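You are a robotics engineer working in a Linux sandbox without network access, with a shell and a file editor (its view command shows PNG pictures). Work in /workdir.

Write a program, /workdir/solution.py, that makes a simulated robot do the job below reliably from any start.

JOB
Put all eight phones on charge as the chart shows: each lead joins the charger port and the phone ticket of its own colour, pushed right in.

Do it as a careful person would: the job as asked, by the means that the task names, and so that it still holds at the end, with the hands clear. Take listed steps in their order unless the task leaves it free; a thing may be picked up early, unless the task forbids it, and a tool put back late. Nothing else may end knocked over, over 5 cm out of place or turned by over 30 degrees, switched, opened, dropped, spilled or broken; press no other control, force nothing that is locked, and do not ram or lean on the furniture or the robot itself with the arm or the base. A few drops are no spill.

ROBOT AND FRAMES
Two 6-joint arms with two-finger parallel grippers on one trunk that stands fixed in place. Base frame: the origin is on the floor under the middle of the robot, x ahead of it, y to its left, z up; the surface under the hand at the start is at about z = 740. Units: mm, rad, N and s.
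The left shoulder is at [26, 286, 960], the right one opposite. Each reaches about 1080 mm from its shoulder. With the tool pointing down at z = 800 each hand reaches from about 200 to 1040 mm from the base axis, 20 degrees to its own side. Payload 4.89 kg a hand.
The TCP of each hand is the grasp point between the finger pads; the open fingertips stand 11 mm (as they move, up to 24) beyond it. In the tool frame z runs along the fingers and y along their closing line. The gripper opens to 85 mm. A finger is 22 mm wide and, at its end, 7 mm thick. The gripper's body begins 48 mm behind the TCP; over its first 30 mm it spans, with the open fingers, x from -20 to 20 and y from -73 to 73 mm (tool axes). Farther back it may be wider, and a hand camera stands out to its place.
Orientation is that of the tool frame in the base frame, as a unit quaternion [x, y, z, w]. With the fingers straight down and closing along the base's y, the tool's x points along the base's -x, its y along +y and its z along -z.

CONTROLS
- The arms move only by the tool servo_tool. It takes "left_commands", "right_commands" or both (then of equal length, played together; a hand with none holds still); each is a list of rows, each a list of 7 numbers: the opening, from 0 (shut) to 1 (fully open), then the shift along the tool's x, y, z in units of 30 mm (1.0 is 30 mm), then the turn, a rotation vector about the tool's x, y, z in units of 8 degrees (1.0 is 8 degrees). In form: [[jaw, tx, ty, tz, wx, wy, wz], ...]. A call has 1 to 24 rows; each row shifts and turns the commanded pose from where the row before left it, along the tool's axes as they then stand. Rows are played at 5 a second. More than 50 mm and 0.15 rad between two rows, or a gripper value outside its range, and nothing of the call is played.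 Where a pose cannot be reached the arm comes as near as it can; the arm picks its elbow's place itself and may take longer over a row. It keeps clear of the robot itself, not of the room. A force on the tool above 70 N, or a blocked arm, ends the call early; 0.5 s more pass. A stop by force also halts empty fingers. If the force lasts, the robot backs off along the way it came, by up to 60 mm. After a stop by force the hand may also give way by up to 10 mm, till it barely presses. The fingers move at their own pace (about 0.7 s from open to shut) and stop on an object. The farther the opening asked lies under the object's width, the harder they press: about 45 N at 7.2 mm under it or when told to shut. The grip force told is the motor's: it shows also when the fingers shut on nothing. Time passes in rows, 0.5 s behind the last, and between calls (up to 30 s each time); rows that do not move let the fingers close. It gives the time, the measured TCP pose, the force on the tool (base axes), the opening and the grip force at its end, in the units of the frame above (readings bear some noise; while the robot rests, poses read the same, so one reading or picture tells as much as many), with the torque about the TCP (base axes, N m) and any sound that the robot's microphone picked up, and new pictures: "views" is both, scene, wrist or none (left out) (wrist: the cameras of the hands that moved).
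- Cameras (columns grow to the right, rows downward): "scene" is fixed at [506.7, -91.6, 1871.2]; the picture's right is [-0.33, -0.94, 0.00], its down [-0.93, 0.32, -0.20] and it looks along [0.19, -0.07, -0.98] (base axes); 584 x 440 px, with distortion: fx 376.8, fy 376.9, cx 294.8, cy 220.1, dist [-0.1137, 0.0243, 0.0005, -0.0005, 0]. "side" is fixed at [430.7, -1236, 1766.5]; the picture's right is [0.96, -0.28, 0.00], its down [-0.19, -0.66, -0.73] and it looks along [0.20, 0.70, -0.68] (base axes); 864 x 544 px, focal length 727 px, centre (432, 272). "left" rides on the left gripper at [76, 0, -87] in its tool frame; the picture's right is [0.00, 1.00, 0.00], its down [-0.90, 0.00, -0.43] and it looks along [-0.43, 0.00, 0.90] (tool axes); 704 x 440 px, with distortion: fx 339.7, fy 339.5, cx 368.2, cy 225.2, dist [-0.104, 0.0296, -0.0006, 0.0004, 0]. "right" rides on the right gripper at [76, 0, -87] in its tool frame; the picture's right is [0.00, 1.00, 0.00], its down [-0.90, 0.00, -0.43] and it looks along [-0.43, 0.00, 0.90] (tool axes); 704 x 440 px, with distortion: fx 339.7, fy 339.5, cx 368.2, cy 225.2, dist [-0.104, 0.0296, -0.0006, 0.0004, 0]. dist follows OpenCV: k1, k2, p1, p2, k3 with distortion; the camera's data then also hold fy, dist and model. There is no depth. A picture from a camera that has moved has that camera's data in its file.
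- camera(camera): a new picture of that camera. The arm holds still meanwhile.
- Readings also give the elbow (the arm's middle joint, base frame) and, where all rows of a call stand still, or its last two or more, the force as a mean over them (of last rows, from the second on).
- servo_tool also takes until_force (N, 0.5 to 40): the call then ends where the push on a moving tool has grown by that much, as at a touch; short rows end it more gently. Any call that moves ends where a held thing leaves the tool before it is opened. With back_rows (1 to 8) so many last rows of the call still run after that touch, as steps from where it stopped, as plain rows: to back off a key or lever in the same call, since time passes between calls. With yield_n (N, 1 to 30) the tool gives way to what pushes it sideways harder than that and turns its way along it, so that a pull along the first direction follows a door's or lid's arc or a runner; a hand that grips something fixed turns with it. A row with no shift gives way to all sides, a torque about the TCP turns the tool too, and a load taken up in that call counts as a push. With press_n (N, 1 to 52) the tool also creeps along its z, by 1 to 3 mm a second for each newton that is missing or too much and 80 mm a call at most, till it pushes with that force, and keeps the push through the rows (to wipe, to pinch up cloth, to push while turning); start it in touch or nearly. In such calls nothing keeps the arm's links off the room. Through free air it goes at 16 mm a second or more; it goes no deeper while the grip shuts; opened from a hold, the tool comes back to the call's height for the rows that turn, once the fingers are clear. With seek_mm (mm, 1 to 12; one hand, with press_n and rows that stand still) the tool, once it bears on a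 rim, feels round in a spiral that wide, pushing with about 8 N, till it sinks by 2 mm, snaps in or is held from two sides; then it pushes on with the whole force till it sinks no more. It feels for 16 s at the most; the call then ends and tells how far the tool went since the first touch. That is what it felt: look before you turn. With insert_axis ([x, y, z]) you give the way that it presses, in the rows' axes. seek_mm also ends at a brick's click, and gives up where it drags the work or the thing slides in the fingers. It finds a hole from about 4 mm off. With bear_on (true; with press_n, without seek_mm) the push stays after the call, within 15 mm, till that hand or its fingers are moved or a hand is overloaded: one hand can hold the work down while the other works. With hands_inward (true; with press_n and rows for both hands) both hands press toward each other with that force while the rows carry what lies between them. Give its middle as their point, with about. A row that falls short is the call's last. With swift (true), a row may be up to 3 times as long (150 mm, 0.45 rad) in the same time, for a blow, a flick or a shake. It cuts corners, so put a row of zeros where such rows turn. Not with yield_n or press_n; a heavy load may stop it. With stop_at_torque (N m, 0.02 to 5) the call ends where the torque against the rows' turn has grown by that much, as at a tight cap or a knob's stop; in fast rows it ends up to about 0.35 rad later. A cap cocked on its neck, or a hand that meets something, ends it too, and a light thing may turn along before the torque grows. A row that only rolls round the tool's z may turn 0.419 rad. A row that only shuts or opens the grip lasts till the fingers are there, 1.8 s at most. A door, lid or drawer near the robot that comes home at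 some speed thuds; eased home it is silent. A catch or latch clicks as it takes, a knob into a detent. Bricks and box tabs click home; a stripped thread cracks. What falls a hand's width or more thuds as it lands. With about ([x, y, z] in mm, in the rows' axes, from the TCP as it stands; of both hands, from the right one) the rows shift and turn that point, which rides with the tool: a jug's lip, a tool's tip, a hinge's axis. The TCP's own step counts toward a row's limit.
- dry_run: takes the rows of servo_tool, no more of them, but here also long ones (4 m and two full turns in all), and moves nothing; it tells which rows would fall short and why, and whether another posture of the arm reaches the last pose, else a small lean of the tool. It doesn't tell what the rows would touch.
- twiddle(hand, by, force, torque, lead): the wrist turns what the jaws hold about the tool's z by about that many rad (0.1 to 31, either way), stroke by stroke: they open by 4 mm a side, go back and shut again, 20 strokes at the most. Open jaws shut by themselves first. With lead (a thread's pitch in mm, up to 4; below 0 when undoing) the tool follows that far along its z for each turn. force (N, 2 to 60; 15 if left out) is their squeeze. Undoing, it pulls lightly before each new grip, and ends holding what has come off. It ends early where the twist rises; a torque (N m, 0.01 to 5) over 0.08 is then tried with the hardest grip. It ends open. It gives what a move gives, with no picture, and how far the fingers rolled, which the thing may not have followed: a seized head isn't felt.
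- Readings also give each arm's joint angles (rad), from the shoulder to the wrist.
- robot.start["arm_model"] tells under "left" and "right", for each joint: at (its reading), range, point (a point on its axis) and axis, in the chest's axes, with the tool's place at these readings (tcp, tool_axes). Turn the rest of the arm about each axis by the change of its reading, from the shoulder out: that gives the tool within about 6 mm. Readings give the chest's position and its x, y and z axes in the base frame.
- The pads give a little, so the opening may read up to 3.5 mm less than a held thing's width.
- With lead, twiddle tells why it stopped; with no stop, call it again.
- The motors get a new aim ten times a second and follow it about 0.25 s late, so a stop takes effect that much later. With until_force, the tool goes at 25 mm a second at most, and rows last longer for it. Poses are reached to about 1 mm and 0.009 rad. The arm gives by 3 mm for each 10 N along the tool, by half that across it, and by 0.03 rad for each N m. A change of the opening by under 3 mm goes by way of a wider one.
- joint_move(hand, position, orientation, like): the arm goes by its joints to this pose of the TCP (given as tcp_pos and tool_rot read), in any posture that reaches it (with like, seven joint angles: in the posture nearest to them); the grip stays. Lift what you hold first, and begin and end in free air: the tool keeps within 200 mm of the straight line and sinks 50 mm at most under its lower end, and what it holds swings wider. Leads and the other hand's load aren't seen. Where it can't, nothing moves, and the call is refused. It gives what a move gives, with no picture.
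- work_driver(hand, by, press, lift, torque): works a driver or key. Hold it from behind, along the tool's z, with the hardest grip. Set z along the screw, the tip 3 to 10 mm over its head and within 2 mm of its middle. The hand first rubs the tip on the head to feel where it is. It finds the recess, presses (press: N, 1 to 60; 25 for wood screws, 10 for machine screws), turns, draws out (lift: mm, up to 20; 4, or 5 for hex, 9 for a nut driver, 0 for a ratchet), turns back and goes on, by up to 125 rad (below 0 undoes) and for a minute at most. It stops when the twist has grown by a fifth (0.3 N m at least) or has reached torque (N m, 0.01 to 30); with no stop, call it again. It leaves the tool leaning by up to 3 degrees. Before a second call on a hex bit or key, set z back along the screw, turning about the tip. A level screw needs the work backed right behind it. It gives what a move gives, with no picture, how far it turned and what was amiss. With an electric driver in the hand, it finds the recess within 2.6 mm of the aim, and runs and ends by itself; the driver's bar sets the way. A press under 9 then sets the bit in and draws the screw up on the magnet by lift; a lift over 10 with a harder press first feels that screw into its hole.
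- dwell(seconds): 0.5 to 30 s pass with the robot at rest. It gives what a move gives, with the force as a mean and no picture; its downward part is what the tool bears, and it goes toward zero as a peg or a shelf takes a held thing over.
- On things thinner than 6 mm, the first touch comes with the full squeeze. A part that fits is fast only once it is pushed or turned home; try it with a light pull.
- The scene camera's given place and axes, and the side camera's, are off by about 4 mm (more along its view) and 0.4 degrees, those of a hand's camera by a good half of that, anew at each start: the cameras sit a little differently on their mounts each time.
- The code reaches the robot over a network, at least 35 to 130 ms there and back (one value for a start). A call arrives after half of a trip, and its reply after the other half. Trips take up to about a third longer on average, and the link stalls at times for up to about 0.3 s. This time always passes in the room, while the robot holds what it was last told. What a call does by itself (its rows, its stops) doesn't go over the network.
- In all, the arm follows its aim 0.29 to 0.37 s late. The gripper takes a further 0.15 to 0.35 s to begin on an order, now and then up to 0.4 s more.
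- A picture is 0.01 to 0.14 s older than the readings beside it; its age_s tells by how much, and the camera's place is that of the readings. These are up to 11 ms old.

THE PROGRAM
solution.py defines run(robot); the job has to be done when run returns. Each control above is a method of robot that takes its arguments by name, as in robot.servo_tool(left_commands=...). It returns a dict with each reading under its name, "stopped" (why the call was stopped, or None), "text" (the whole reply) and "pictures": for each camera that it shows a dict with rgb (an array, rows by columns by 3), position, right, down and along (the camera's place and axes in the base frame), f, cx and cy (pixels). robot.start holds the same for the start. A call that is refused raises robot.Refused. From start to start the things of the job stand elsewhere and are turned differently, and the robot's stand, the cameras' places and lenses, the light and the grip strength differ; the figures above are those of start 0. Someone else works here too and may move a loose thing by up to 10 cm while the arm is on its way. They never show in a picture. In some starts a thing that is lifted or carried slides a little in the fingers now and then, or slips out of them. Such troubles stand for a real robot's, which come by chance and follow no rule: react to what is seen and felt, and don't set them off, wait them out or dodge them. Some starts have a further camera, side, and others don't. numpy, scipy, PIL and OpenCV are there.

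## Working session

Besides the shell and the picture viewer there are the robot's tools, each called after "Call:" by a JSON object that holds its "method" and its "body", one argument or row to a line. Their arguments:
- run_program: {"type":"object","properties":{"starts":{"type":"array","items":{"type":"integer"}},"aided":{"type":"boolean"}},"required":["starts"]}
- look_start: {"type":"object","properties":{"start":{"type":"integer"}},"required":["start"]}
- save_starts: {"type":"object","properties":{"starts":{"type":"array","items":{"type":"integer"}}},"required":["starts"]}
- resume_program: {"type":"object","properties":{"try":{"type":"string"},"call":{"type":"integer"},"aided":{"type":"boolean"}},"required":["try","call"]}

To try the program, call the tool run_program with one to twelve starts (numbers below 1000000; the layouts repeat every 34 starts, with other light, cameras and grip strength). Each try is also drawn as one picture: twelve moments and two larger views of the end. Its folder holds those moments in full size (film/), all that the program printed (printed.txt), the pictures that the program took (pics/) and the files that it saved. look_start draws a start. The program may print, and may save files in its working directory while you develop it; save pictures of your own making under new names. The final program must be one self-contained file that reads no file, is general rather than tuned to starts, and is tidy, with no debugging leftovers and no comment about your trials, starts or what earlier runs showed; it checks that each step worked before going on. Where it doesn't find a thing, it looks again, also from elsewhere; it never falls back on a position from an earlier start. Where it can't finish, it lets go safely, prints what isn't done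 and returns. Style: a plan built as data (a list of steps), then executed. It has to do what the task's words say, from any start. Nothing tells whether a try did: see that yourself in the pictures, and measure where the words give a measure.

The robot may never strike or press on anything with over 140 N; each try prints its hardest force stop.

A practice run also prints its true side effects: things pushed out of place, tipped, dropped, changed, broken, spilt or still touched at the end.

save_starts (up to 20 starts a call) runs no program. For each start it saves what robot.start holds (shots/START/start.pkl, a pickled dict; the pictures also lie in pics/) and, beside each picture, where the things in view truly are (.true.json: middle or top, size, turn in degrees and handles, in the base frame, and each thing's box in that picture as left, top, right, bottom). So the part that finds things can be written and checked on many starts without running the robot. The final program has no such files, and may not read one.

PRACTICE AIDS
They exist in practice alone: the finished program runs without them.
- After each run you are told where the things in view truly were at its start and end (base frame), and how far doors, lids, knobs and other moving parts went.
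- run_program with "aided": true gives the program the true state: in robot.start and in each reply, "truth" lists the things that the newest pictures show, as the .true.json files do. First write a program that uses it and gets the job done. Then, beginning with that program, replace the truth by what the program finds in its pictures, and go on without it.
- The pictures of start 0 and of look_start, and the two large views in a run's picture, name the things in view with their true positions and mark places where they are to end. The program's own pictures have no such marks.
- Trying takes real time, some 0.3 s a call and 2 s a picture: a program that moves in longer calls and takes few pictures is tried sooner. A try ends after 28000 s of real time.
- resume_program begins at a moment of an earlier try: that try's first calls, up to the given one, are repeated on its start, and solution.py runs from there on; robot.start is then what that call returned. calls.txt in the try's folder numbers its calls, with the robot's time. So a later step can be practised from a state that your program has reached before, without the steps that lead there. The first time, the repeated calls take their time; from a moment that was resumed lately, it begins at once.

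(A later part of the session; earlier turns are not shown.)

View /workdir/tmp/a.png

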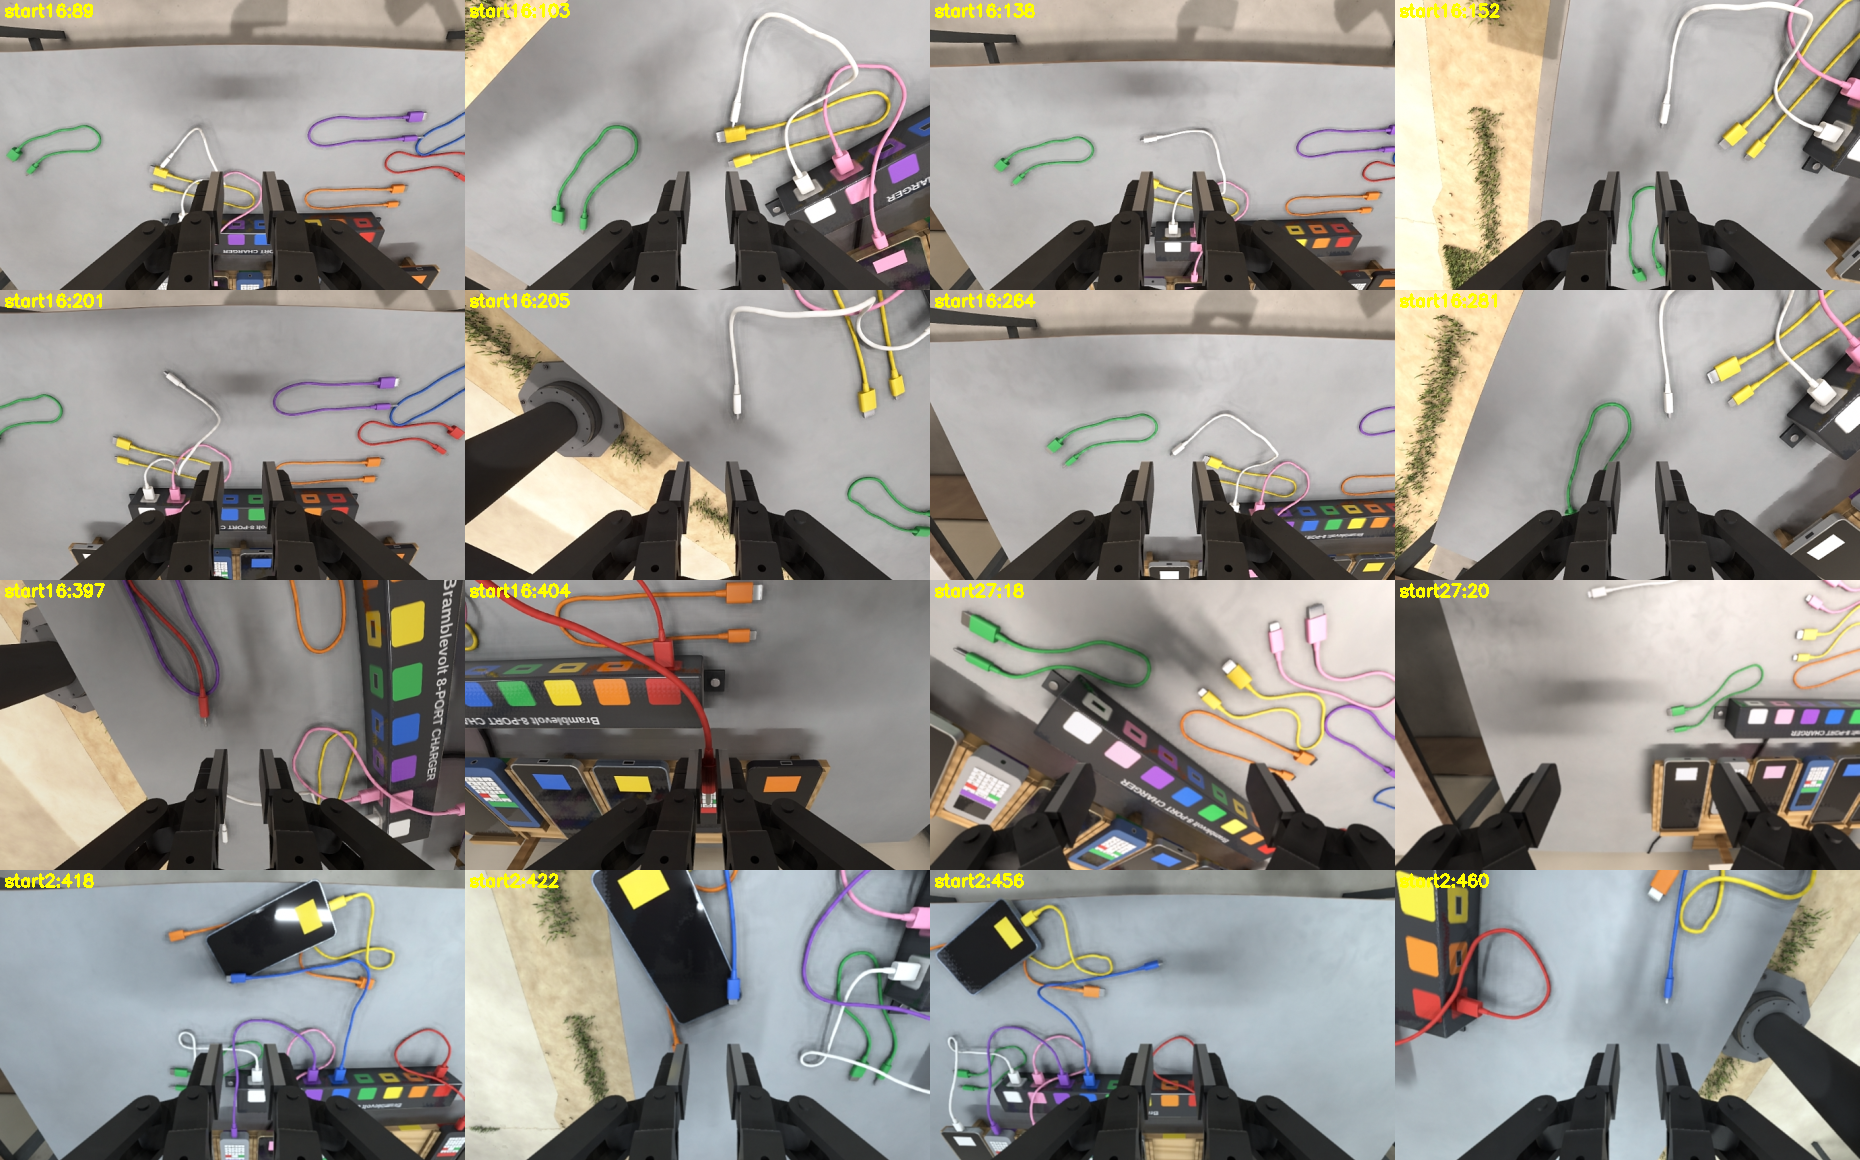

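```bash
cd /workdir; ls; wc -l dev/*.py; cat dev/p1_base.py
```

```text
build.sh
data
dev
mk.sh
old
pics
runs
shots
solution.py
start0
tmp
   40 dev/base0.py
   49 dev/geo.py
  347 dev/p1_base.py
  316 dev/p2_plug.py
   59 dev/p3_phone.py
  143 dev/p4_arm.py
  633 dev/p5_job.py
   36 dev/tools.py
   39 dev/x_debug.py
   52 dev/x_hang.py
   19 dev/x_survey.py
   19 dev/x_tol.py
 1752 total
"""Puts eight phones on charge: each lead goes from the charger port to the phone of its colour.

Units are mm, degrees and N. A hand's pose is (x, y, z, heading, lean, roll): the fingers point
down, the camera rides behind them, and a held plug points along the heading.
"""
from collections import Counter, namedtuple
from itertools import product

import cv2
import numpy as np
from scipy.optimize import least_squares
from scipy.spatial.transform import Rotation

HANDS = ("left", "right")
COLOURS = ("red", "orange", "yellow", "green", "blue", "purple", "pink", "white")  # ports, from the left
HUES = {"red": (348, 374), "orange": (14, 43), "yellow": (43, 80), "green": (90, 175),
        "blue": (195, 248), "purple": (248, 294), "pink": (294, 348)}

# The charger and the rack, from the middle of the row of ports; x is the way in.
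PORT_PITCH = 45.0
PORT_HEIGHT = 30.0
FRONT_LABEL = (28.0, 22.0)
TOP_LABEL = (28.0, 25.0)
TOP_LABEL_AT = (15.45, 20.1)
CHARGER_BOX = np.array([[0.0, -187.0, -30.0], [55.0, 187.0, 20.0]])
RACK_BOX = np.array([[79.0, -316.0, 28.0], [250.0, 316.0, 52.0]])
TABLE_FRONT = -283.0
TABLE_SIDE = 620.0
PHONE_FACE = 80.0
SOCKET_HEIGHT = {"flat": 40.3, "round": 43.3}
TICKETS = {"flat": ((93.0, 111.0), 45.0), "round": ((144.0, 152.0), 51.0)}    # x range and z, by the phone's socket
TICKET_WIDTH = 33
SOCKET_SIZE = {"usb": (13.2, 5.7), "flat": (9.6, 3.6), "round": (4.6, 4.6)}

# A plug's body (length, width, thickness, corner radius) and the length of its metal tip.
Shape = namedtuple("Shape", "length width thick corner tip")
SHAPES = {"usb": Shape(22.0, 16.0, 8.0, 2.0, 9.0), "flat": Shape(20.0, 12.0, 6.5, 2.5, 7.0),
          "round": Shape(22.0, 9.0, 9.0, 2.5, 14.0)}
SLEEVE = (10.0, 2.9, 2.1)   # length and radii of the sleeve between body and cable
CABLE_RADIUS = 1.8

FINGER_REACH = 23.7     # fingertips beyond the TCP when nearly shut
FINGER_WIDTH = 22.0
FINGER_THICK = 7.0
FULL_OPENING = 85.0
CAMERA_AT = (-75.7, 0.0, 87.4)      # from the TCP, with x along the heading and z up
FINGER_ROW = 255        # the fingers hide nothing above this row of a hand's picture
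GRIP_BACK = 17.5        # the fingers' middle behind a plug's front face
TRAVEL_HEIGHT = 135.0   # of the TCP over the table; the fingers then clear all leads and phones

# A lead that is held by one plug.
FLIGHT_HEIGHT = 400.0   # of that plug, for the other to hang clear of everything
TOUCH_HEIGHT = 290.0    # of that plug, for the other to rest on the table
HANG = (-80.0, 14.0)    # the hanging plug is this far ahead, and this far to the side that the lead bends to
CURL = 45.0             # a landed plug turns this far to that side
STRETCH = 243.0         # with its plugs this far apart a lead lies still and flat
UP = np.array([0.0, 0.0, 1.0])


class Trouble(Exception):
    """A step didn't work this time."""


class Stuck(Trouble):
    """A plug can't be taken where it lies."""


# ---------------------------------------------------------------- geometry

def attitude(heading, lean=0.0, roll=0.0):
    """Axes of a thing that points along the heading with its nose raised by lean."""
    return Rotation.from_euler("ZYX", [heading, -lean, roll], degrees=True).as_matrix()


def tool_axes(pose):
    return attitude(*pose[3:6]) * [-1.0, 1.0, -1.0]


def angles_of(axes):
    heading, dip, roll = Rotation.from_matrix(axes).as_euler("ZYX", degrees=True)
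    return np.array([heading, -dip, roll])


def wrap(angle):
    return (angle + 180.0) % 360.0 - 180.0


def unit(vectors):
    return vectors / np.maximum(np.linalg.norm(vectors, axis=-1, keepdims=True), 1e-9)


def sample(image, pixels):
    """The image's values at an array of (column, row) places; zero outside it."""
    flat = pixels.reshape(-1, pixels.shape[-2], 2).astype(np.float32)
    values = cv2.remap(image, flat[..., 0], flat[..., 1], cv2.INTER_LINEAR)
    return values.reshape(pixels.shape[:-1] + image.shape[2:])


def ramp(values, low, high):
    return np.clip((values - low) / (high - low), 0.0, 1.0)


def disc(diameter):
    return cv2.getStructuringElement(cv2.MORPH_ELLIPSE, (diameter, diameter))


# ---------------------------------------------------------------- pictures

class View:
    """A picture with the camera that took it."""

    def __init__(self, picture, mount=None):
        self.rgb = np.asarray(picture["rgb"], np.float32)
        self.size = np.array(self.rgb.shape[1::-1])
        self.focal = np.array([picture["f"], picture.get("fy", picture["f"])])
        self.centre = np.array([picture["cx"], picture["cy"]])
        self.dist = np.array(picture.get("dist", np.zeros(5)), float)
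        self.told_place = np.array(picture["position"], float)
        told = np.array([picture["right"], picture["down"], picture["along"]], float).T
        self.told_axes = Rotation.from_matrix(told).as_matrix()
        self.remount(np.zeros(6) if mount is None else mount)
        self.maps = {}
        self.grey = self.table_colour()

    def remount(self, mount):
        """Corrects the told pose by a shift (mm) and a turn (0.01 rad) in the camera's axes."""
        self.place = self.told_place + self.told_axes @ mount[:3]
        self.axes = self.told_axes @ Rotation.from_rotvec(mount[3:] / 100).as_matrix()
        return self

    def project(self, points):
        local = (np.asarray(points, float) - self.place) @ self.axes
        depth = np.maximum(local[..., 2], 1.0)
        x, y = local[..., 0] / depth, local[..., 1] / depth
        k1, k2, p1, p2, k3 = self.dist
        r = np.minimum(x * x + y * y, 4.0)
        scale = 1 + r * (k1 + r * (k2 + r * k3))
        bent = np.stack([x * scale + 2 * p1 * x * y + p2 * (r + 2 * x * x),
                         y * scale + p1 * (r + 2 * y * y) + 2 * p2 * x * y], -1)
        return bent * self.focal + self.centre

    def inside(self, pixels, margin=3):
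        return ((pixels > margin) & (pixels < self.size - 1 - margin)).all(-1)

    def table_colour(self):
        """The colour of the grey table, which fills most of the brighter part of a picture."""
        pixels = self.rgb[:int(0.62 * self.size[1]):4, ::4].reshape(-1, 3)
        top = pixels.max(1)
        plain = pixels[top - pixels.min(1) < 0.22 * top]
        if len(plain) < 100:
            plain = pixels
        level = plain.sum(1)
        return np.median(plain[level >= 0.7 * np.percentile(level, 85)], 0)

    def tones(self):
        """Hue, chroma, saturation and lightness, with the table as a neutral grey of lightness 1."""
        if "tones" not in self.maps:
            light, grey = (-np.log(1 - values / 262) for values in (cv2.GaussianBlur(self.rgb, (0, 0), 0.6), self.grey))
            even = ((1 - np.exp(-light * grey.mean() / grey)) / (1 - np.exp(-grey.mean()))).astype(np.float32)
            top, bottom = even.max(2), even.min(2)
            hue = cv2.cvtColor(even, cv2.COLOR_RGB2HSV)[..., 0]
            self.maps["tones"] = hue, top - bottom, (top - bottom) / (top + 0.12), even.mean(2)
        return self.maps["tones"]

    def hue_match(self, colour):
        low, high = HUES[colour]
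        return ramp((high - low) / 2 - np.abs(wrap(self.tones()[0] - (low + high) / 2)), -3, 3)

    def likeness(self, colour):
        """How much each pixel looks like that colour, from 0 to 1."""
        if colour not in self.maps:
            _, _, saturation, level = self.tones()
            if colour == "white":
                floor = cv2.blur(cv2.morphologyEx(level, cv2.MORPH_OPEN, disc(45)), (15, 15))
                usual = cv2.medianBlur(np.clip(100 * level, 0, 255).astype(np.uint8), 71) / 100
                lifted = level / (np.maximum(floor, usual) + 0.02)
                like = ramp(lifted, 1.08, 1.2) * ramp(saturation, 0.16, 0.09) * ramp(level, 0.45, 0.65)
            else:
                full = 0.18 if colour == "pink" else 0.34
                like = self.hue_match(colour) * ramp(saturation, 0.3 * full, full)
            self.maps[colour] = like.astype(np.float32)
        return self.maps[colour]

    def signal(self, colour):
        """An image that falls steeply at the outline of a thing of that colour."""
        if (colour, "signal") not in self.maps:
            _, chroma, saturation, level = self.tones()
            if colour == "white":
                signal = 0.8 * np.sqrt(np.maximum(level - chroma, 0.0)) * ramp(saturation, 0.4, 0.15)
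            else:
                gain = 1.5 if colour == "pink" else 1.0
                signal = gain * self.hue_match(colour) * np.maximum(np.sqrt(chroma * saturation) - 0.03, 0.0)
            self.maps[colour, "signal"] = signal.astype(np.float32)
        return self.maps[colour, "signal"]


def level_grid(x_range, y_range, z, step):
    """Points of a level rectangle, with x down the rows and y along the columns."""
    x, y = np.meshgrid(np.arange(*x_range, step), np.arange(*y_range, step), indexing="ij")
    return np.stack([x, y, np.full_like(x, z, dtype=float)], -1)


def image_normals(view, points, outward, along):
    """Pixels of edge points, and the edges' outward normals in the picture."""
    pixels = view.project(points)
    tangent = unit(view.project(points + 0.1 * along) - pixels)
    normals = tangent[:, ::-1] * [-1, 1]
    side = ((view.project(points + 0.1 * outward) - pixels) * normals).sum(1)
    return pixels, normals * np.sign(side)[:, None]


def peak(values, places):
    """Place and height of each row's highest value, between the samples."""
    best = np.clip(values.argmax(1), 1, len(places) - 2)
    before, at, after = (values[np.arange(len(best)), best + shift] for shift in (-1, 0, 1))
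    shift = np.clip(0.5 * (before - after) / np.minimum(before - 2 * at + after, -1e-6), -1, 1)
    return places[best] + shift * (places[1] - places[0]), at


def falling_edges(image, pixels, normals, reach):
    """How far along each normal the image falls most steeply, and by how much a pixel."""
    steps = np.arange(-reach - 1, reach + 1.01, 0.25)
    profile = sample(image, pixels[:, None] + steps[:, None] * normals[:, None])
    return peak(profile[:, :-4] - profile[:, 4:], steps[2:-2])


# ---------------------------------------------------------------- the charger

class Site:
    """The charger's frame."""

    def __init__(self, x, y, z, heading):
        self.origin = np.array([x, y, z], float)
        self.heading = float(heading)
        self.axes = attitude(heading)
        self.table = z - PORT_HEIGHT
        self.boxes = {"charger": CHARGER_BOX, "rack": RACK_BOX}     # and each plug that is in its socket

    def to_base(self, local):
        return np.asarray(local, float) @ self.axes.T + self.origin

    def to_local(self, points):
        return (np.asarray(points, float) - self.origin) @ self.axes

    def local_pose(self, pose):
        return np.r_[self.to_local(pose[:3]), pose[3] - self.heading, 0.0, 0.0]

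    def pose(self, x, y, height, heading=0.0, lean=0.0):
        """A hand's pose at a height over the table."""
        return np.r_[self.to_base([x, y, height - PORT_HEIGHT]), self.heading + heading, lean, 0.0]

    def room_round(self, points):
        """The least distance of the points from the charger, the rack and the plugs in them."""
        local = self.to_local(points)
        return min(np.linalg.norm(np.maximum(np.maximum(low - local, local - high), 0), axis=-1).min()
                   for low, high in self.boxes.values())

    def hides(self, eye, points):
        """Which points those things cover for that eye."""
        start = self.to_local(eye)
        way = self.to_local(points) - start
        way = np.where(np.abs(way) < 1e-6, 1e-6, way)
        hidden = False
        for box in self.boxes.values():
            low, high = (box[0] - start) / way, (box[1] - start) / way
            enter, leave = np.minimum(low, high).max(-1), np.maximum(low, high).min(-1)
            hidden = hidden | (enter < leave) & (enter < 1) & (leave > 0)
        return hidden


def port_y(colour):
    return (3.5 - COLOURS.index(colour)) * PORT_PITCH


def spot_charger(views, table):
    """The rough place of the row of coloured labels on the charger's top, or None."""
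    step = 3.0
    grid = level_grid((450, 1100), (-750, 550), table + PORT_HEIGHT + TOP_LABEL_AT[1], step)
    pixels = [view.project(grid) for view in views]
    patches = {}
    for colour in HUES:
        seen = [cv2.blur(sample(view.likeness(colour), at), (7, 7)) for view, at in zip(views, pixels)]
        patches[colour] = 0.7 * np.max(seen, 0) + 0.3 * np.mean(seen, 0)
    best, site = 3.5, None
    for heading in np.arange(-20, 20.1, 1.0):
        axes = attitude(heading)
        score = 0
        for colour, patch in patches.items():
            dx, dy, _ = axes @ [TOP_LABEL_AT[0], port_y(colour), 0] / step
            score = score + cv2.warpAffine(patch, np.float32([[1, 0, -dy], [0, 1, -dx]]), patch.shape[::-1])
        cell = np.unravel_index(score.argmax(), score.shape)
        if score[cell] > best:
            best, site = score[cell], Site(*grid[cell][:2], table + PORT_HEIGHT, heading)
    return site


def rectangle_edges(width, height, corner, step):
    """Rows of (a, b, outward a, outward b) along the straight parts of a rectangle."""
    rows = []
    for sign in (-1, 1):
        for a in np.linspace(corner - width / 2, width / 2 - corner, int((width - 2 * corner) / step) + 1):
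            rows.append((a, sign * height / 2, 0, sign))
        for b in np.linspace(corner - height / 2, height / 2 - corner, int((height - 2 * corner) / step) + 1):
            rows.append((sign * width / 2, b, sign, 0))
    return np.array(rows, float)


def label_edges():
    """Points, outward normals and tangents of the edges of the charger's labels."""
    parts = []
    for size, second, (x, z) in ((FRONT_LABEL, UP, (0, 0)), (TOP_LABEL, np.eye(3)[0], TOP_LABEL_AT)):
        edges = rectangle_edges(*size, 4.0, 4.0)
        plane = np.array([[0.0, 1.0, 0.0], second])
        for colour in COLOURS:
            parts.append([edges[:, :2] @ plane + [x, port_y(colour), z], edges[:, 2:] @ plane, edges[:, :1:-1] @ plane])
    return [np.vstack(part) for part in zip(*parts)]


def fit_charger(views, site):
    """Fits the charger and the hand cameras' mounts to the labels' edges.

    views maps each hand to its pictures. Gives the site, the mounts and the share of edges that agree.
    """
    points, outward, along = label_edges()
    hands = list(views)
    pairs = [(4 + 6 * index, view, view.rgb.sum(2)) for index, hand in enumerate(hands) for view in views[hand]]
    guess = np.r_[site.origin, site.heading, np.zeros(6 * len(hands))]
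    height = site.origin[2]
    for reach in (14, 10, 6, 3, 2, 1.5):
        site = Site(*guess[:4])
        found = []
        for at, view, light in pairs:
            pixels, normals = image_normals(view.remount(guess[at:at + 6]), site.to_base(points),
                                            outward @ site.axes.T, along @ site.axes.T)
            offset, fall = falling_edges(light, pixels, normals, reach)
            good = (fall > 20) & (np.abs(offset) < reach) & view.inside(pixels, reach + 2)
            found.append((good, (pixels + offset[:, None] * normals)[good], normals[good]))

        def misfit(x):
            placed = Site(*x[:4]).to_base(points)
            gaps = [((view.remount(x[at:at + 6]).project(placed[good]) - target) * normals).sum(1)
                    for (at, view, _), (good, target, normals) in zip(pairs, found)]
            return np.concatenate(gaps + [[3.0 * (x[2] - height)], x[4:] * np.tile([.2, .2, .2, .8, .8, .8], len(hands))])

        guess = least_squares(misfit, guess, loss="cauchy", f_scale=reach / 4, max_nfev=12).x
    agree = np.mean(np.abs(misfit(guess)) < 0.6)
    return Site(*guess[:4]), {hand: guess[4 + 6 * i:10 + 6 * i] for i, hand in enumerate(hands)}, agree
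```

```bash
cd /workdir; cat dev/p2_plug.py
```

```text
# ---------------------------------------------------------------- the plugs
# A plug's pose is (x, y, z, heading, lean, roll) of the middle of its body's front face.

def ring(x, width, thick, corner):
    """Points round a rounded rectangle across a plug's axis."""
    turn = np.radians((np.arange(4)[:, None] * 90 + np.arange(0, 91, 30)).ravel())
    quarter = np.repeat([[1, 1], [-1, 1], [-1, -1], [1, -1]], 4, 0)
    points = quarter * [width / 2 - corner, thick / 2 - corner] + corner * np.c_[np.cos(turn), np.sin(turn)]
    return np.c_[np.full(len(points), x), points]


def solids(kind):
    """Corner points of a plug's body and of its sleeve."""
    shape = SHAPES[kind]
    length, wide, narrow = SLEEVE
    body = [ring(x, shape.width, shape.thick, shape.corner) for x in (-0.2, 0.2 - shape.length)]
    sleeve = [ring(-shape.length - back, 2 * radius, 2 * radius, radius) for back, radius in ((0, wide), (length, narrow))]
    return np.vstack(body), np.vstack(sleeve)


def placed(pose, points):
    return np.asarray(points, float) @ attitude(*pose[3:6]).T + pose[:3]


def outline(view, kind, pose, spacing=1.2):
    """Points (in the plug's axes) on the plug's outline in a picture, and its normals there."""
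    hulls = []
    for corners in solids(kind):
        pixels = view.project(placed(pose, corners)).astype(np.float32)
        order = cv2.convexHull(pixels, returnPoints=False).ravel()
        hulls.append((corners[order], pixels[order]))
    points, normals = [], []
    for index, (corners, pixels) in enumerate(hulls):
        ahead = np.roll(np.arange(len(corners)), -1)
        run = np.r_[0, np.cumsum(np.linalg.norm(pixels[ahead] - pixels, axis=1))]
        apart = spacing * view.focal[0] / np.linalg.norm(pose[:3] - view.place)
        at = np.arange(0, run[-1], max(apart, run[-1] / 200))
        edge = np.searchsorted(run, at, "right") - 1
        part = ((at - run[edge]) / np.maximum(np.diff(run)[edge], 1e-6))[:, None]
        on = corners[edge] * (1 - part) + corners[ahead][edge] * part
        seen = pixels[edge] * (1 - part) + pixels[ahead][edge] * part
        normal = unit(pixels[ahead] - pixels)[edge][:, ::-1] * [1, -1]
        normal *= np.sign(((seen - pixels.mean(0)) * normal).sum(1))[:, None]
        free = np.array([cv2.pointPolygonTest(hulls[1 - index][1], (float(u), float(v)), True) < -0.6 * apart
                         for u, v in seen], bool)
        free &= on[:, 0] > 0.3 - SHAPES[kind].length - SLEEVE[0]
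        points.append(on[free])
        normals.append(normal[free])
    return np.vstack(points), np.vstack(normals)


def edge_strength(fall):
    return np.clip((fall - 0.008) / 0.03, 0.0, 1.0)


def fit_plug(views, colour, kind, start, spread, reaches=(4.0, 2.5, 1.5), table=None, around=None):
    """Fits a plug's pose to its outline in the pictures; gives the pose and the share of the outline that agrees.

    spread tells how far the pose may be from around (or from start), along the plug's own axes.
    """
    pose = np.array(start, float)
    around = pose.copy() if around is None else np.array(around, float)
    axes, body = attitude(*around[3:]), solids(kind)[0]
    for reach in reaches:
        found, count = [], 0
        for view in views:
            points, normals = outline(view, kind, pose)
            pixels = view.project(placed(pose, points))
            offset, fall = falling_edges(view.signal(colour), pixels, normals, reach)
            weight = edge_strength(fall) * (np.abs(offset) < reach) * view.inside(pixels)
            found.append((view, points, pixels + offset[:, None] * normals, normals, weight))
            count += view.inside(pixels).sum()

        def gaps(x):
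            return [((view.project(placed(x, points)) - target) * normals).sum(1) for view, points, target, normals, _ in found]

        def misfit(x):
            scale = max(0.5, reach / 3)
            soft = [0.8 * weight * np.sign(gap) * scale * np.sqrt(np.log1p((gap / scale) ** 2))
                    for gap, (*_, weight) in zip(gaps(x), found)]
            prior = np.r_[(x[:3] - around[:3]) @ axes, x[3:] - around[3:]] / spread
            resting = []
            if table is not None:
                lift = placed(x, body)[:, 2].min() - table
                resting = [4 * lift if lift < 0 else np.sqrt(2 * np.log1p((lift / 0.4) ** 2))]
            return np.concatenate(soft + [prior, resting])

        pose = least_squares(misfit, pose, x_scale=[1, 1, 1, 3, 3, 6], diff_step=None, max_nfev=12).x
    agree = sum((weight * (np.abs(gap) < 1.0)).sum() for gap, (*_, weight) in zip(gaps(pose), found))
    return pose, agree / max(count, 20)


def silhouette_kernel(kind, heading, slope, size):
    """A lying plug as it shows on a map of 1 mm cells, and the length of its outline."""
    shape, fine = SHAPES[kind], 4
    kernel = np.zeros((size * fine, size * fine), np.uint8)
    back = -shape.length - SLEEVE[0]
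    cable = np.vstack([ring(x, 2 * CABLE_RADIUS, 2 * CABLE_RADIUS, CABLE_RADIUS) for x in (back, back - 4)])
    for corners in (*solids(kind), cable):
        points = (corners + [shape.length / 2, 0, 0]) @ attitude(heading).T
        cells = (points[:, :2] + points[:, 2:] * slope + size / 2) * fine - 0.5
        cv2.fillConvexPoly(kernel, cv2.convexHull(np.round(cells[:, ::-1]).astype(np.int32)), 255)
    length = cv2.arcLength(cv2.findContours(kernel, cv2.RETR_EXTERNAL, cv2.CHAIN_APPROX_TC89_L1)[0][0], True) / fine
    return cv2.resize(kernel.astype(np.float32) / 255, (size, size), interpolation=cv2.INTER_AREA), length


def best_lie(view, colour, kind, spot):
    """The pose of a lying plug near the spot whose outline best follows the picture's edges, and its score."""
    size, slack = 61, 11
    half = size // 2 + slack
    grid = level_grid((spot[0] - half, spot[0] + half + 0.5), (spot[1] - half, spot[1] + half + 0.5), spot[2], 1.0)
    signal = cv2.GaussianBlur(sample(view.signal(colour), view.project(grid)), (0, 0), 0.7)
    down, across = np.gradient(signal)
    steep = np.hypot(down, across) + 1e-6
    edge = edge_strength(steep * 0.7) / steep
    outflow = -(np.gradient(down * edge, axis=0) + np.gradient(across * edge, axis=1)).astype(np.float32)
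    slope = (spot[:2] - view.place[:2]) / (view.place[2] - spot[2])
    best = (-1.0, None)
    for heading in range(-180, 180, 9):
        kernel, length = silhouette_kernel(kind, heading, slope, size)
        _, score, _, (column, row) = cv2.minMaxLoc(cv2.matchTemplate(outflow, kernel, cv2.TM_CCORR) / length)
        if score > best[0]:
            middle = spot + [row - slack, column - slack, 0]
            best = (score, np.r_[middle + attitude(heading)[:, 0] * SHAPES[kind].length / 2, heading, 0.0, 0.0])
    return best[1], best[0]


def body_colours(view, kind, pose):
    """The mean likeness of the plug's body to each colour."""
    shape = SHAPES[kind]
    x, y = np.meshgrid(np.linspace(1 - shape.length, -1, 12), np.linspace(0.7 - shape.width / 2, shape.width / 2 - 0.7, 9))
    pixels = view.project(placed(pose, np.stack([x, y, np.zeros_like(x)], -1)))
    return {colour: float(sample(view.likeness(colour), pixels).mean()) for colour in COLOURS}


def shows_colour(view, colour, kind, pose):
    shares = body_colours(view, kind, pose)
    if colour == "white":
        return shares.pop("white") > 0.4 and sum(shares.values()) < 0.22 and shares["pink"] < 0.1
    return shares[colour] > (0.2 if colour == "pink" else 0.6)


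Sighting = namedtuple("Sighting", "pose score")


def middle_of(pose, kind):
    return placed(pose, [-SHAPES[kind].length / 2, 0, 0])


def open_table(view, site, grid):
    """Which points just over the table a picture shows well."""
    local = site.to_local(grid)
    shown = view.inside(view.project(grid), 6) & (local[..., 0] > TABLE_FRONT - 45) & (local[..., 0] < 220)
    shown &= np.linalg.norm(grid - view.place, axis=-1) < min(560, 1.7 * (view.place[2] - site.table))
    return shown & ~site.hides(view.place, grid)


def spot_plugs(view, site, colour, kind, near=None):
    """The plugs of that colour and kind that seem to lie on the table in a picture, the best first."""
    centre, radius = (view.place, 400) if near is None else (near, 45)
    grid = level_grid(centre[0] + np.array([-radius, radius]), centre[1] + np.array([-radius, radius]), site.table + 4, 2.0)
    pixels = view.project(grid)
    bulk = cv2.GaussianBlur(sample(view.likeness(colour), pixels) * open_table(view, site, grid), (0, 0), 2.0)
    if colour == "white":
        level = sample(view.tones()[3], pixels)
        bulk *= level / (cv2.blur(level, (25, 25)) + 0.2)
    lies = []
    for _ in range(12 if colour == "white" else 6):
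        _, height, _, (column, row) = cv2.minMaxLoc(bulk)
        if height < 0.35:
            break
        cv2.circle(bulk, (column, row), 8, 0.0, -1)
        lies.append(Sighting(*best_lie(view, colour, kind, grid[row, column])))
    found = []
    for pose, score in sorted(lies, key=lambda lie: -lie.score)[:4]:
        if score > 0.35 and all(np.linalg.norm(pose[:2] - other.pose[:2]) > 10 for other in found):
            pose[2] = site.table + SHAPES[kind].thick / 2
            pose, agree = fit_plug([view], colour, kind, pose, (4, 4, 0.5, 8, 3, 5), (2.5, 1.5))
            if shows_colour(view, colour, kind, pose):
                found.append(Sighting(pose, (score + agree) / 2))
    return sorted(found, key=lambda sighting: -sighting.score)


def raised_to_match(view, other, colour, kind, pose):
    """The pose, slid along the line of sight of one picture to where it fits the other best."""
    sight = view.place - middle_of(pose, kind)
    shifts = np.arange(0, 90, 1.0)[:, None] * sight / sight[2]
    points, normals = outline(other, kind, pose)
    pixels = other.project(placed(pose, points) + shifts[:, None])
    fall = sample(other.signal(colour), pixels - 2 * normals) - sample(other.signal(colour), pixels + 2 * normals)
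    score = np.clip(fall / 0.15, -0.5, 1.0).mean(1) - 0.001 * shifts[:, 2]
    return pose + np.r_[shifts[score.argmax()], 0, 0, 0]


def measure_plug(views, site, colour, kind, near):
    """The pose in space of the plug near a spot, from two close pictures. It lies flat unless they show otherwise."""
    best = Sighting(None, 0.0)
    for view, other in (views, views[::-1]):
        for sighting in spot_plugs(view, site, colour, kind, near)[:2]:
            flat = np.r_[sighting.pose[:2], site.table + SHAPES[kind].thick / 2, sighting.pose[3], 0, 0]
            fits = [Sighting(*fit_plug(views, colour, kind, flat, (5, 5, 0.02, 10, 0.05, 0.05)))]
            if fits[0].score < 0.85:
                start = raised_to_match(view, other, colour, kind, sighting.pose)
                pose, agree = fit_plug(views, colour, kind, start, (5, 5, 6, 10, 12, 20), (5.0, 3.5, 2.5, 1.5), site.table)
                fits.append(Sighting(pose, agree - 0.12))
            for fit in fits:
                if fit.score > best.score and any(shows_colour(each, colour, kind, fit.pose) for each in views):
                    best = fit
            if best.score > 0.7:
                return best
    return best


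def looks_seated(views, colour, kind, home):
    """Whether the pictures show a plug of that colour at that pose, and not drawn back from it."""
    middle = middle_of(home, kind)
    views = sorted(views, key=lambda view: np.linalg.norm(view.place - middle))[:2]
    pose, agree = fit_plug(views, colour, kind, home, (4, 0.5, 0.5, 1, 1, 1))
    back = (home[:3] - pose[:3]) @ attitude(home[3])[:, 0]
    share = max(body_colours(view, kind, pose)[colour] for view in views)
    log('inspect', colour, kind, back, agree, share)  #D
    return share > 0.2 and agree > 0.2 and (back < 2.0 or agree < 0.4)


# ---------------------------------------------------------------- the cables

def leads_through(views, points, colours=COLOURS, spared=None):
    """How surely a lead of those colours runs through each point: it has to show there in every picture.

    spared is the kind and pose of a plug that doesn't count.
    """
    seen = []
    for view in views:
        pixels, counts = view.project(points), np.ones(view.size[::-1], np.float32)
        for corners in solids(spared[0]) if spared else ():
            hull = cv2.convexHull(np.round(view.project(placed(spared[1], corners))).astype(np.int32))
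            cv2.polylines(cv2.fillConvexPoly(counts, hull, 0.0), [hull], True, 0.0, 5)
        seen.append([sample(view.likeness(colour) * counts, pixels) for colour in colours])
    return np.min(seen, 0).max(0)


def crowding(views, grid, spared=None):
    """How much lies at each point of a level grid, with the leads that hang over it counting less."""
    heights, weights = (0, 10, 19, 28, 37, 46, 55), (1.0, 0.4, 0.3, 0.3, 0.2, 0.2, 0.2)
    return sum(weight * leads_through(views, grid + height * UP, spared=spared) for height, weight in zip(heights, weights))


def cable_stretches(views, site, colour, near):
    """Poses on fairly straight and level stretches of a lead round a spot, heading toward that spot."""
    found = []
    for height in np.arange(2.0, 75.0, 3.0):
        grid = level_grid(near[0] + np.array([-170, 130]), near[1] + np.array([-170, 170]), site.table + height, 1.5)
        points = grid[leads_through(views, grid, [colour]) > 0.5]
        found.append(points[~np.any([site.hides(view.place, points) for view in views], 0)])
    points = np.vstack(found)
    stretches = []
    for point in points[np.unique(np.round(points / 7), axis=0, return_index=True)[1]]:
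        around = points[np.linalg.norm(points - point, axis=1) < 13]
        if len(around) < 20:
            continue
        middle = around.mean(0)
        spread, axes = np.linalg.eigh(np.cov(around.T * [[1], [1], [0.5]]))
        along = axes[:, 2] * np.sign(axes[:2, 2] @ (near - middle)[:2] + 1e-9)
        if spread[2] > 30 and spread[1] < 6 and abs(along[2]) < 0.3:
            stretches.append(np.r_[middle, np.degrees(np.arctan2(along[1], along[0])), 0, 0])
    return stretches


class TableMap:
    """Where the leads lie, as wide pictures show them. Places and poses are in the site's frame."""

    CELL = 2.0

    def __init__(self, site):
        self.site = site
        self.grid = level_grid((TABLE_FRONT + 5, 90.0), (-TABLE_SIDE, TABLE_SIDE), 3 - PORT_HEIGHT, self.CELL)
        self.leads = {colour: np.zeros(self.grid.shape[:2], np.float32) for colour in COLOURS}

    def update(self, views):
        """Takes each place that the pictures show from the nearest of them."""
        points, nearest = self.site.to_base(self.grid), np.full(self.grid.shape[:2], 1.6)
        for view in views:
            pixels = view.project(points)
            slant = np.linalg.norm(points - view.place, axis=-1) / (view.place[2] - self.site.table)
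            shown = view.inside(pixels) & (pixels[..., 1] < FINGER_ROW) & (slant < nearest) & ~self.site.hides(view.place, points)
            nearest[shown] = slant[shown]
            for colour, lead in self.leads.items():
                lead[shown] = sample(view.likeness(colour), pixels)[shown]

    def at(self, image, places):
        """The values of a map at an array of places."""
        return sample(image, (places[..., 1::-1] - self.grid[0, 0, 1::-1]) / self.CELL)

    def clutter(self, colours):
        """A map of how near those leads are: about 1 on a cable, and 0.1 at 40 mm from it."""
        leads = sum((self.leads[colour] for colour in colours), np.zeros(self.grid.shape[:2], np.float32))
        return 12 * cv2.GaussianBlur(leads, (0, 0), 18 / self.CELL)

    def area(self, colour, pose, x_range, y_range):
        """How many square mm of a lead lie within a rectangle at a pose."""
        return self.at(self.leads[colour], placed(pose, level_grid(x_range, y_range, 0.0, self.CELL))).sum() * self.CELL ** 2

    def bend_side(self, colour, plug):
        """1 if the lead comes back on the left of its plug, and -1 if on the right."""
        left, right = (self.area(colour, plug, (-80, 20), y_range) for y_range in ((12, 70), (-70, -12)))
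        return 1.0 if left > right else -1.0

    def lies_over(self, upper, lower):
        """Whether one lead breaks the other's line."""
        places = self.grid[self.leads[upper] - self.leads[lower] > 0.6]
        if not len(places):
            return False
        lines = np.array([np.outer([-11, -7, 7, 11], attitude(heading)[:, 0]) for heading in range(0, 180, 10)])
        return bool(self.at(self.leads[lower], places[:, None] + lines.reshape(-1, 3)).reshape(-1, 4).min(1).max() > 0.45)
```

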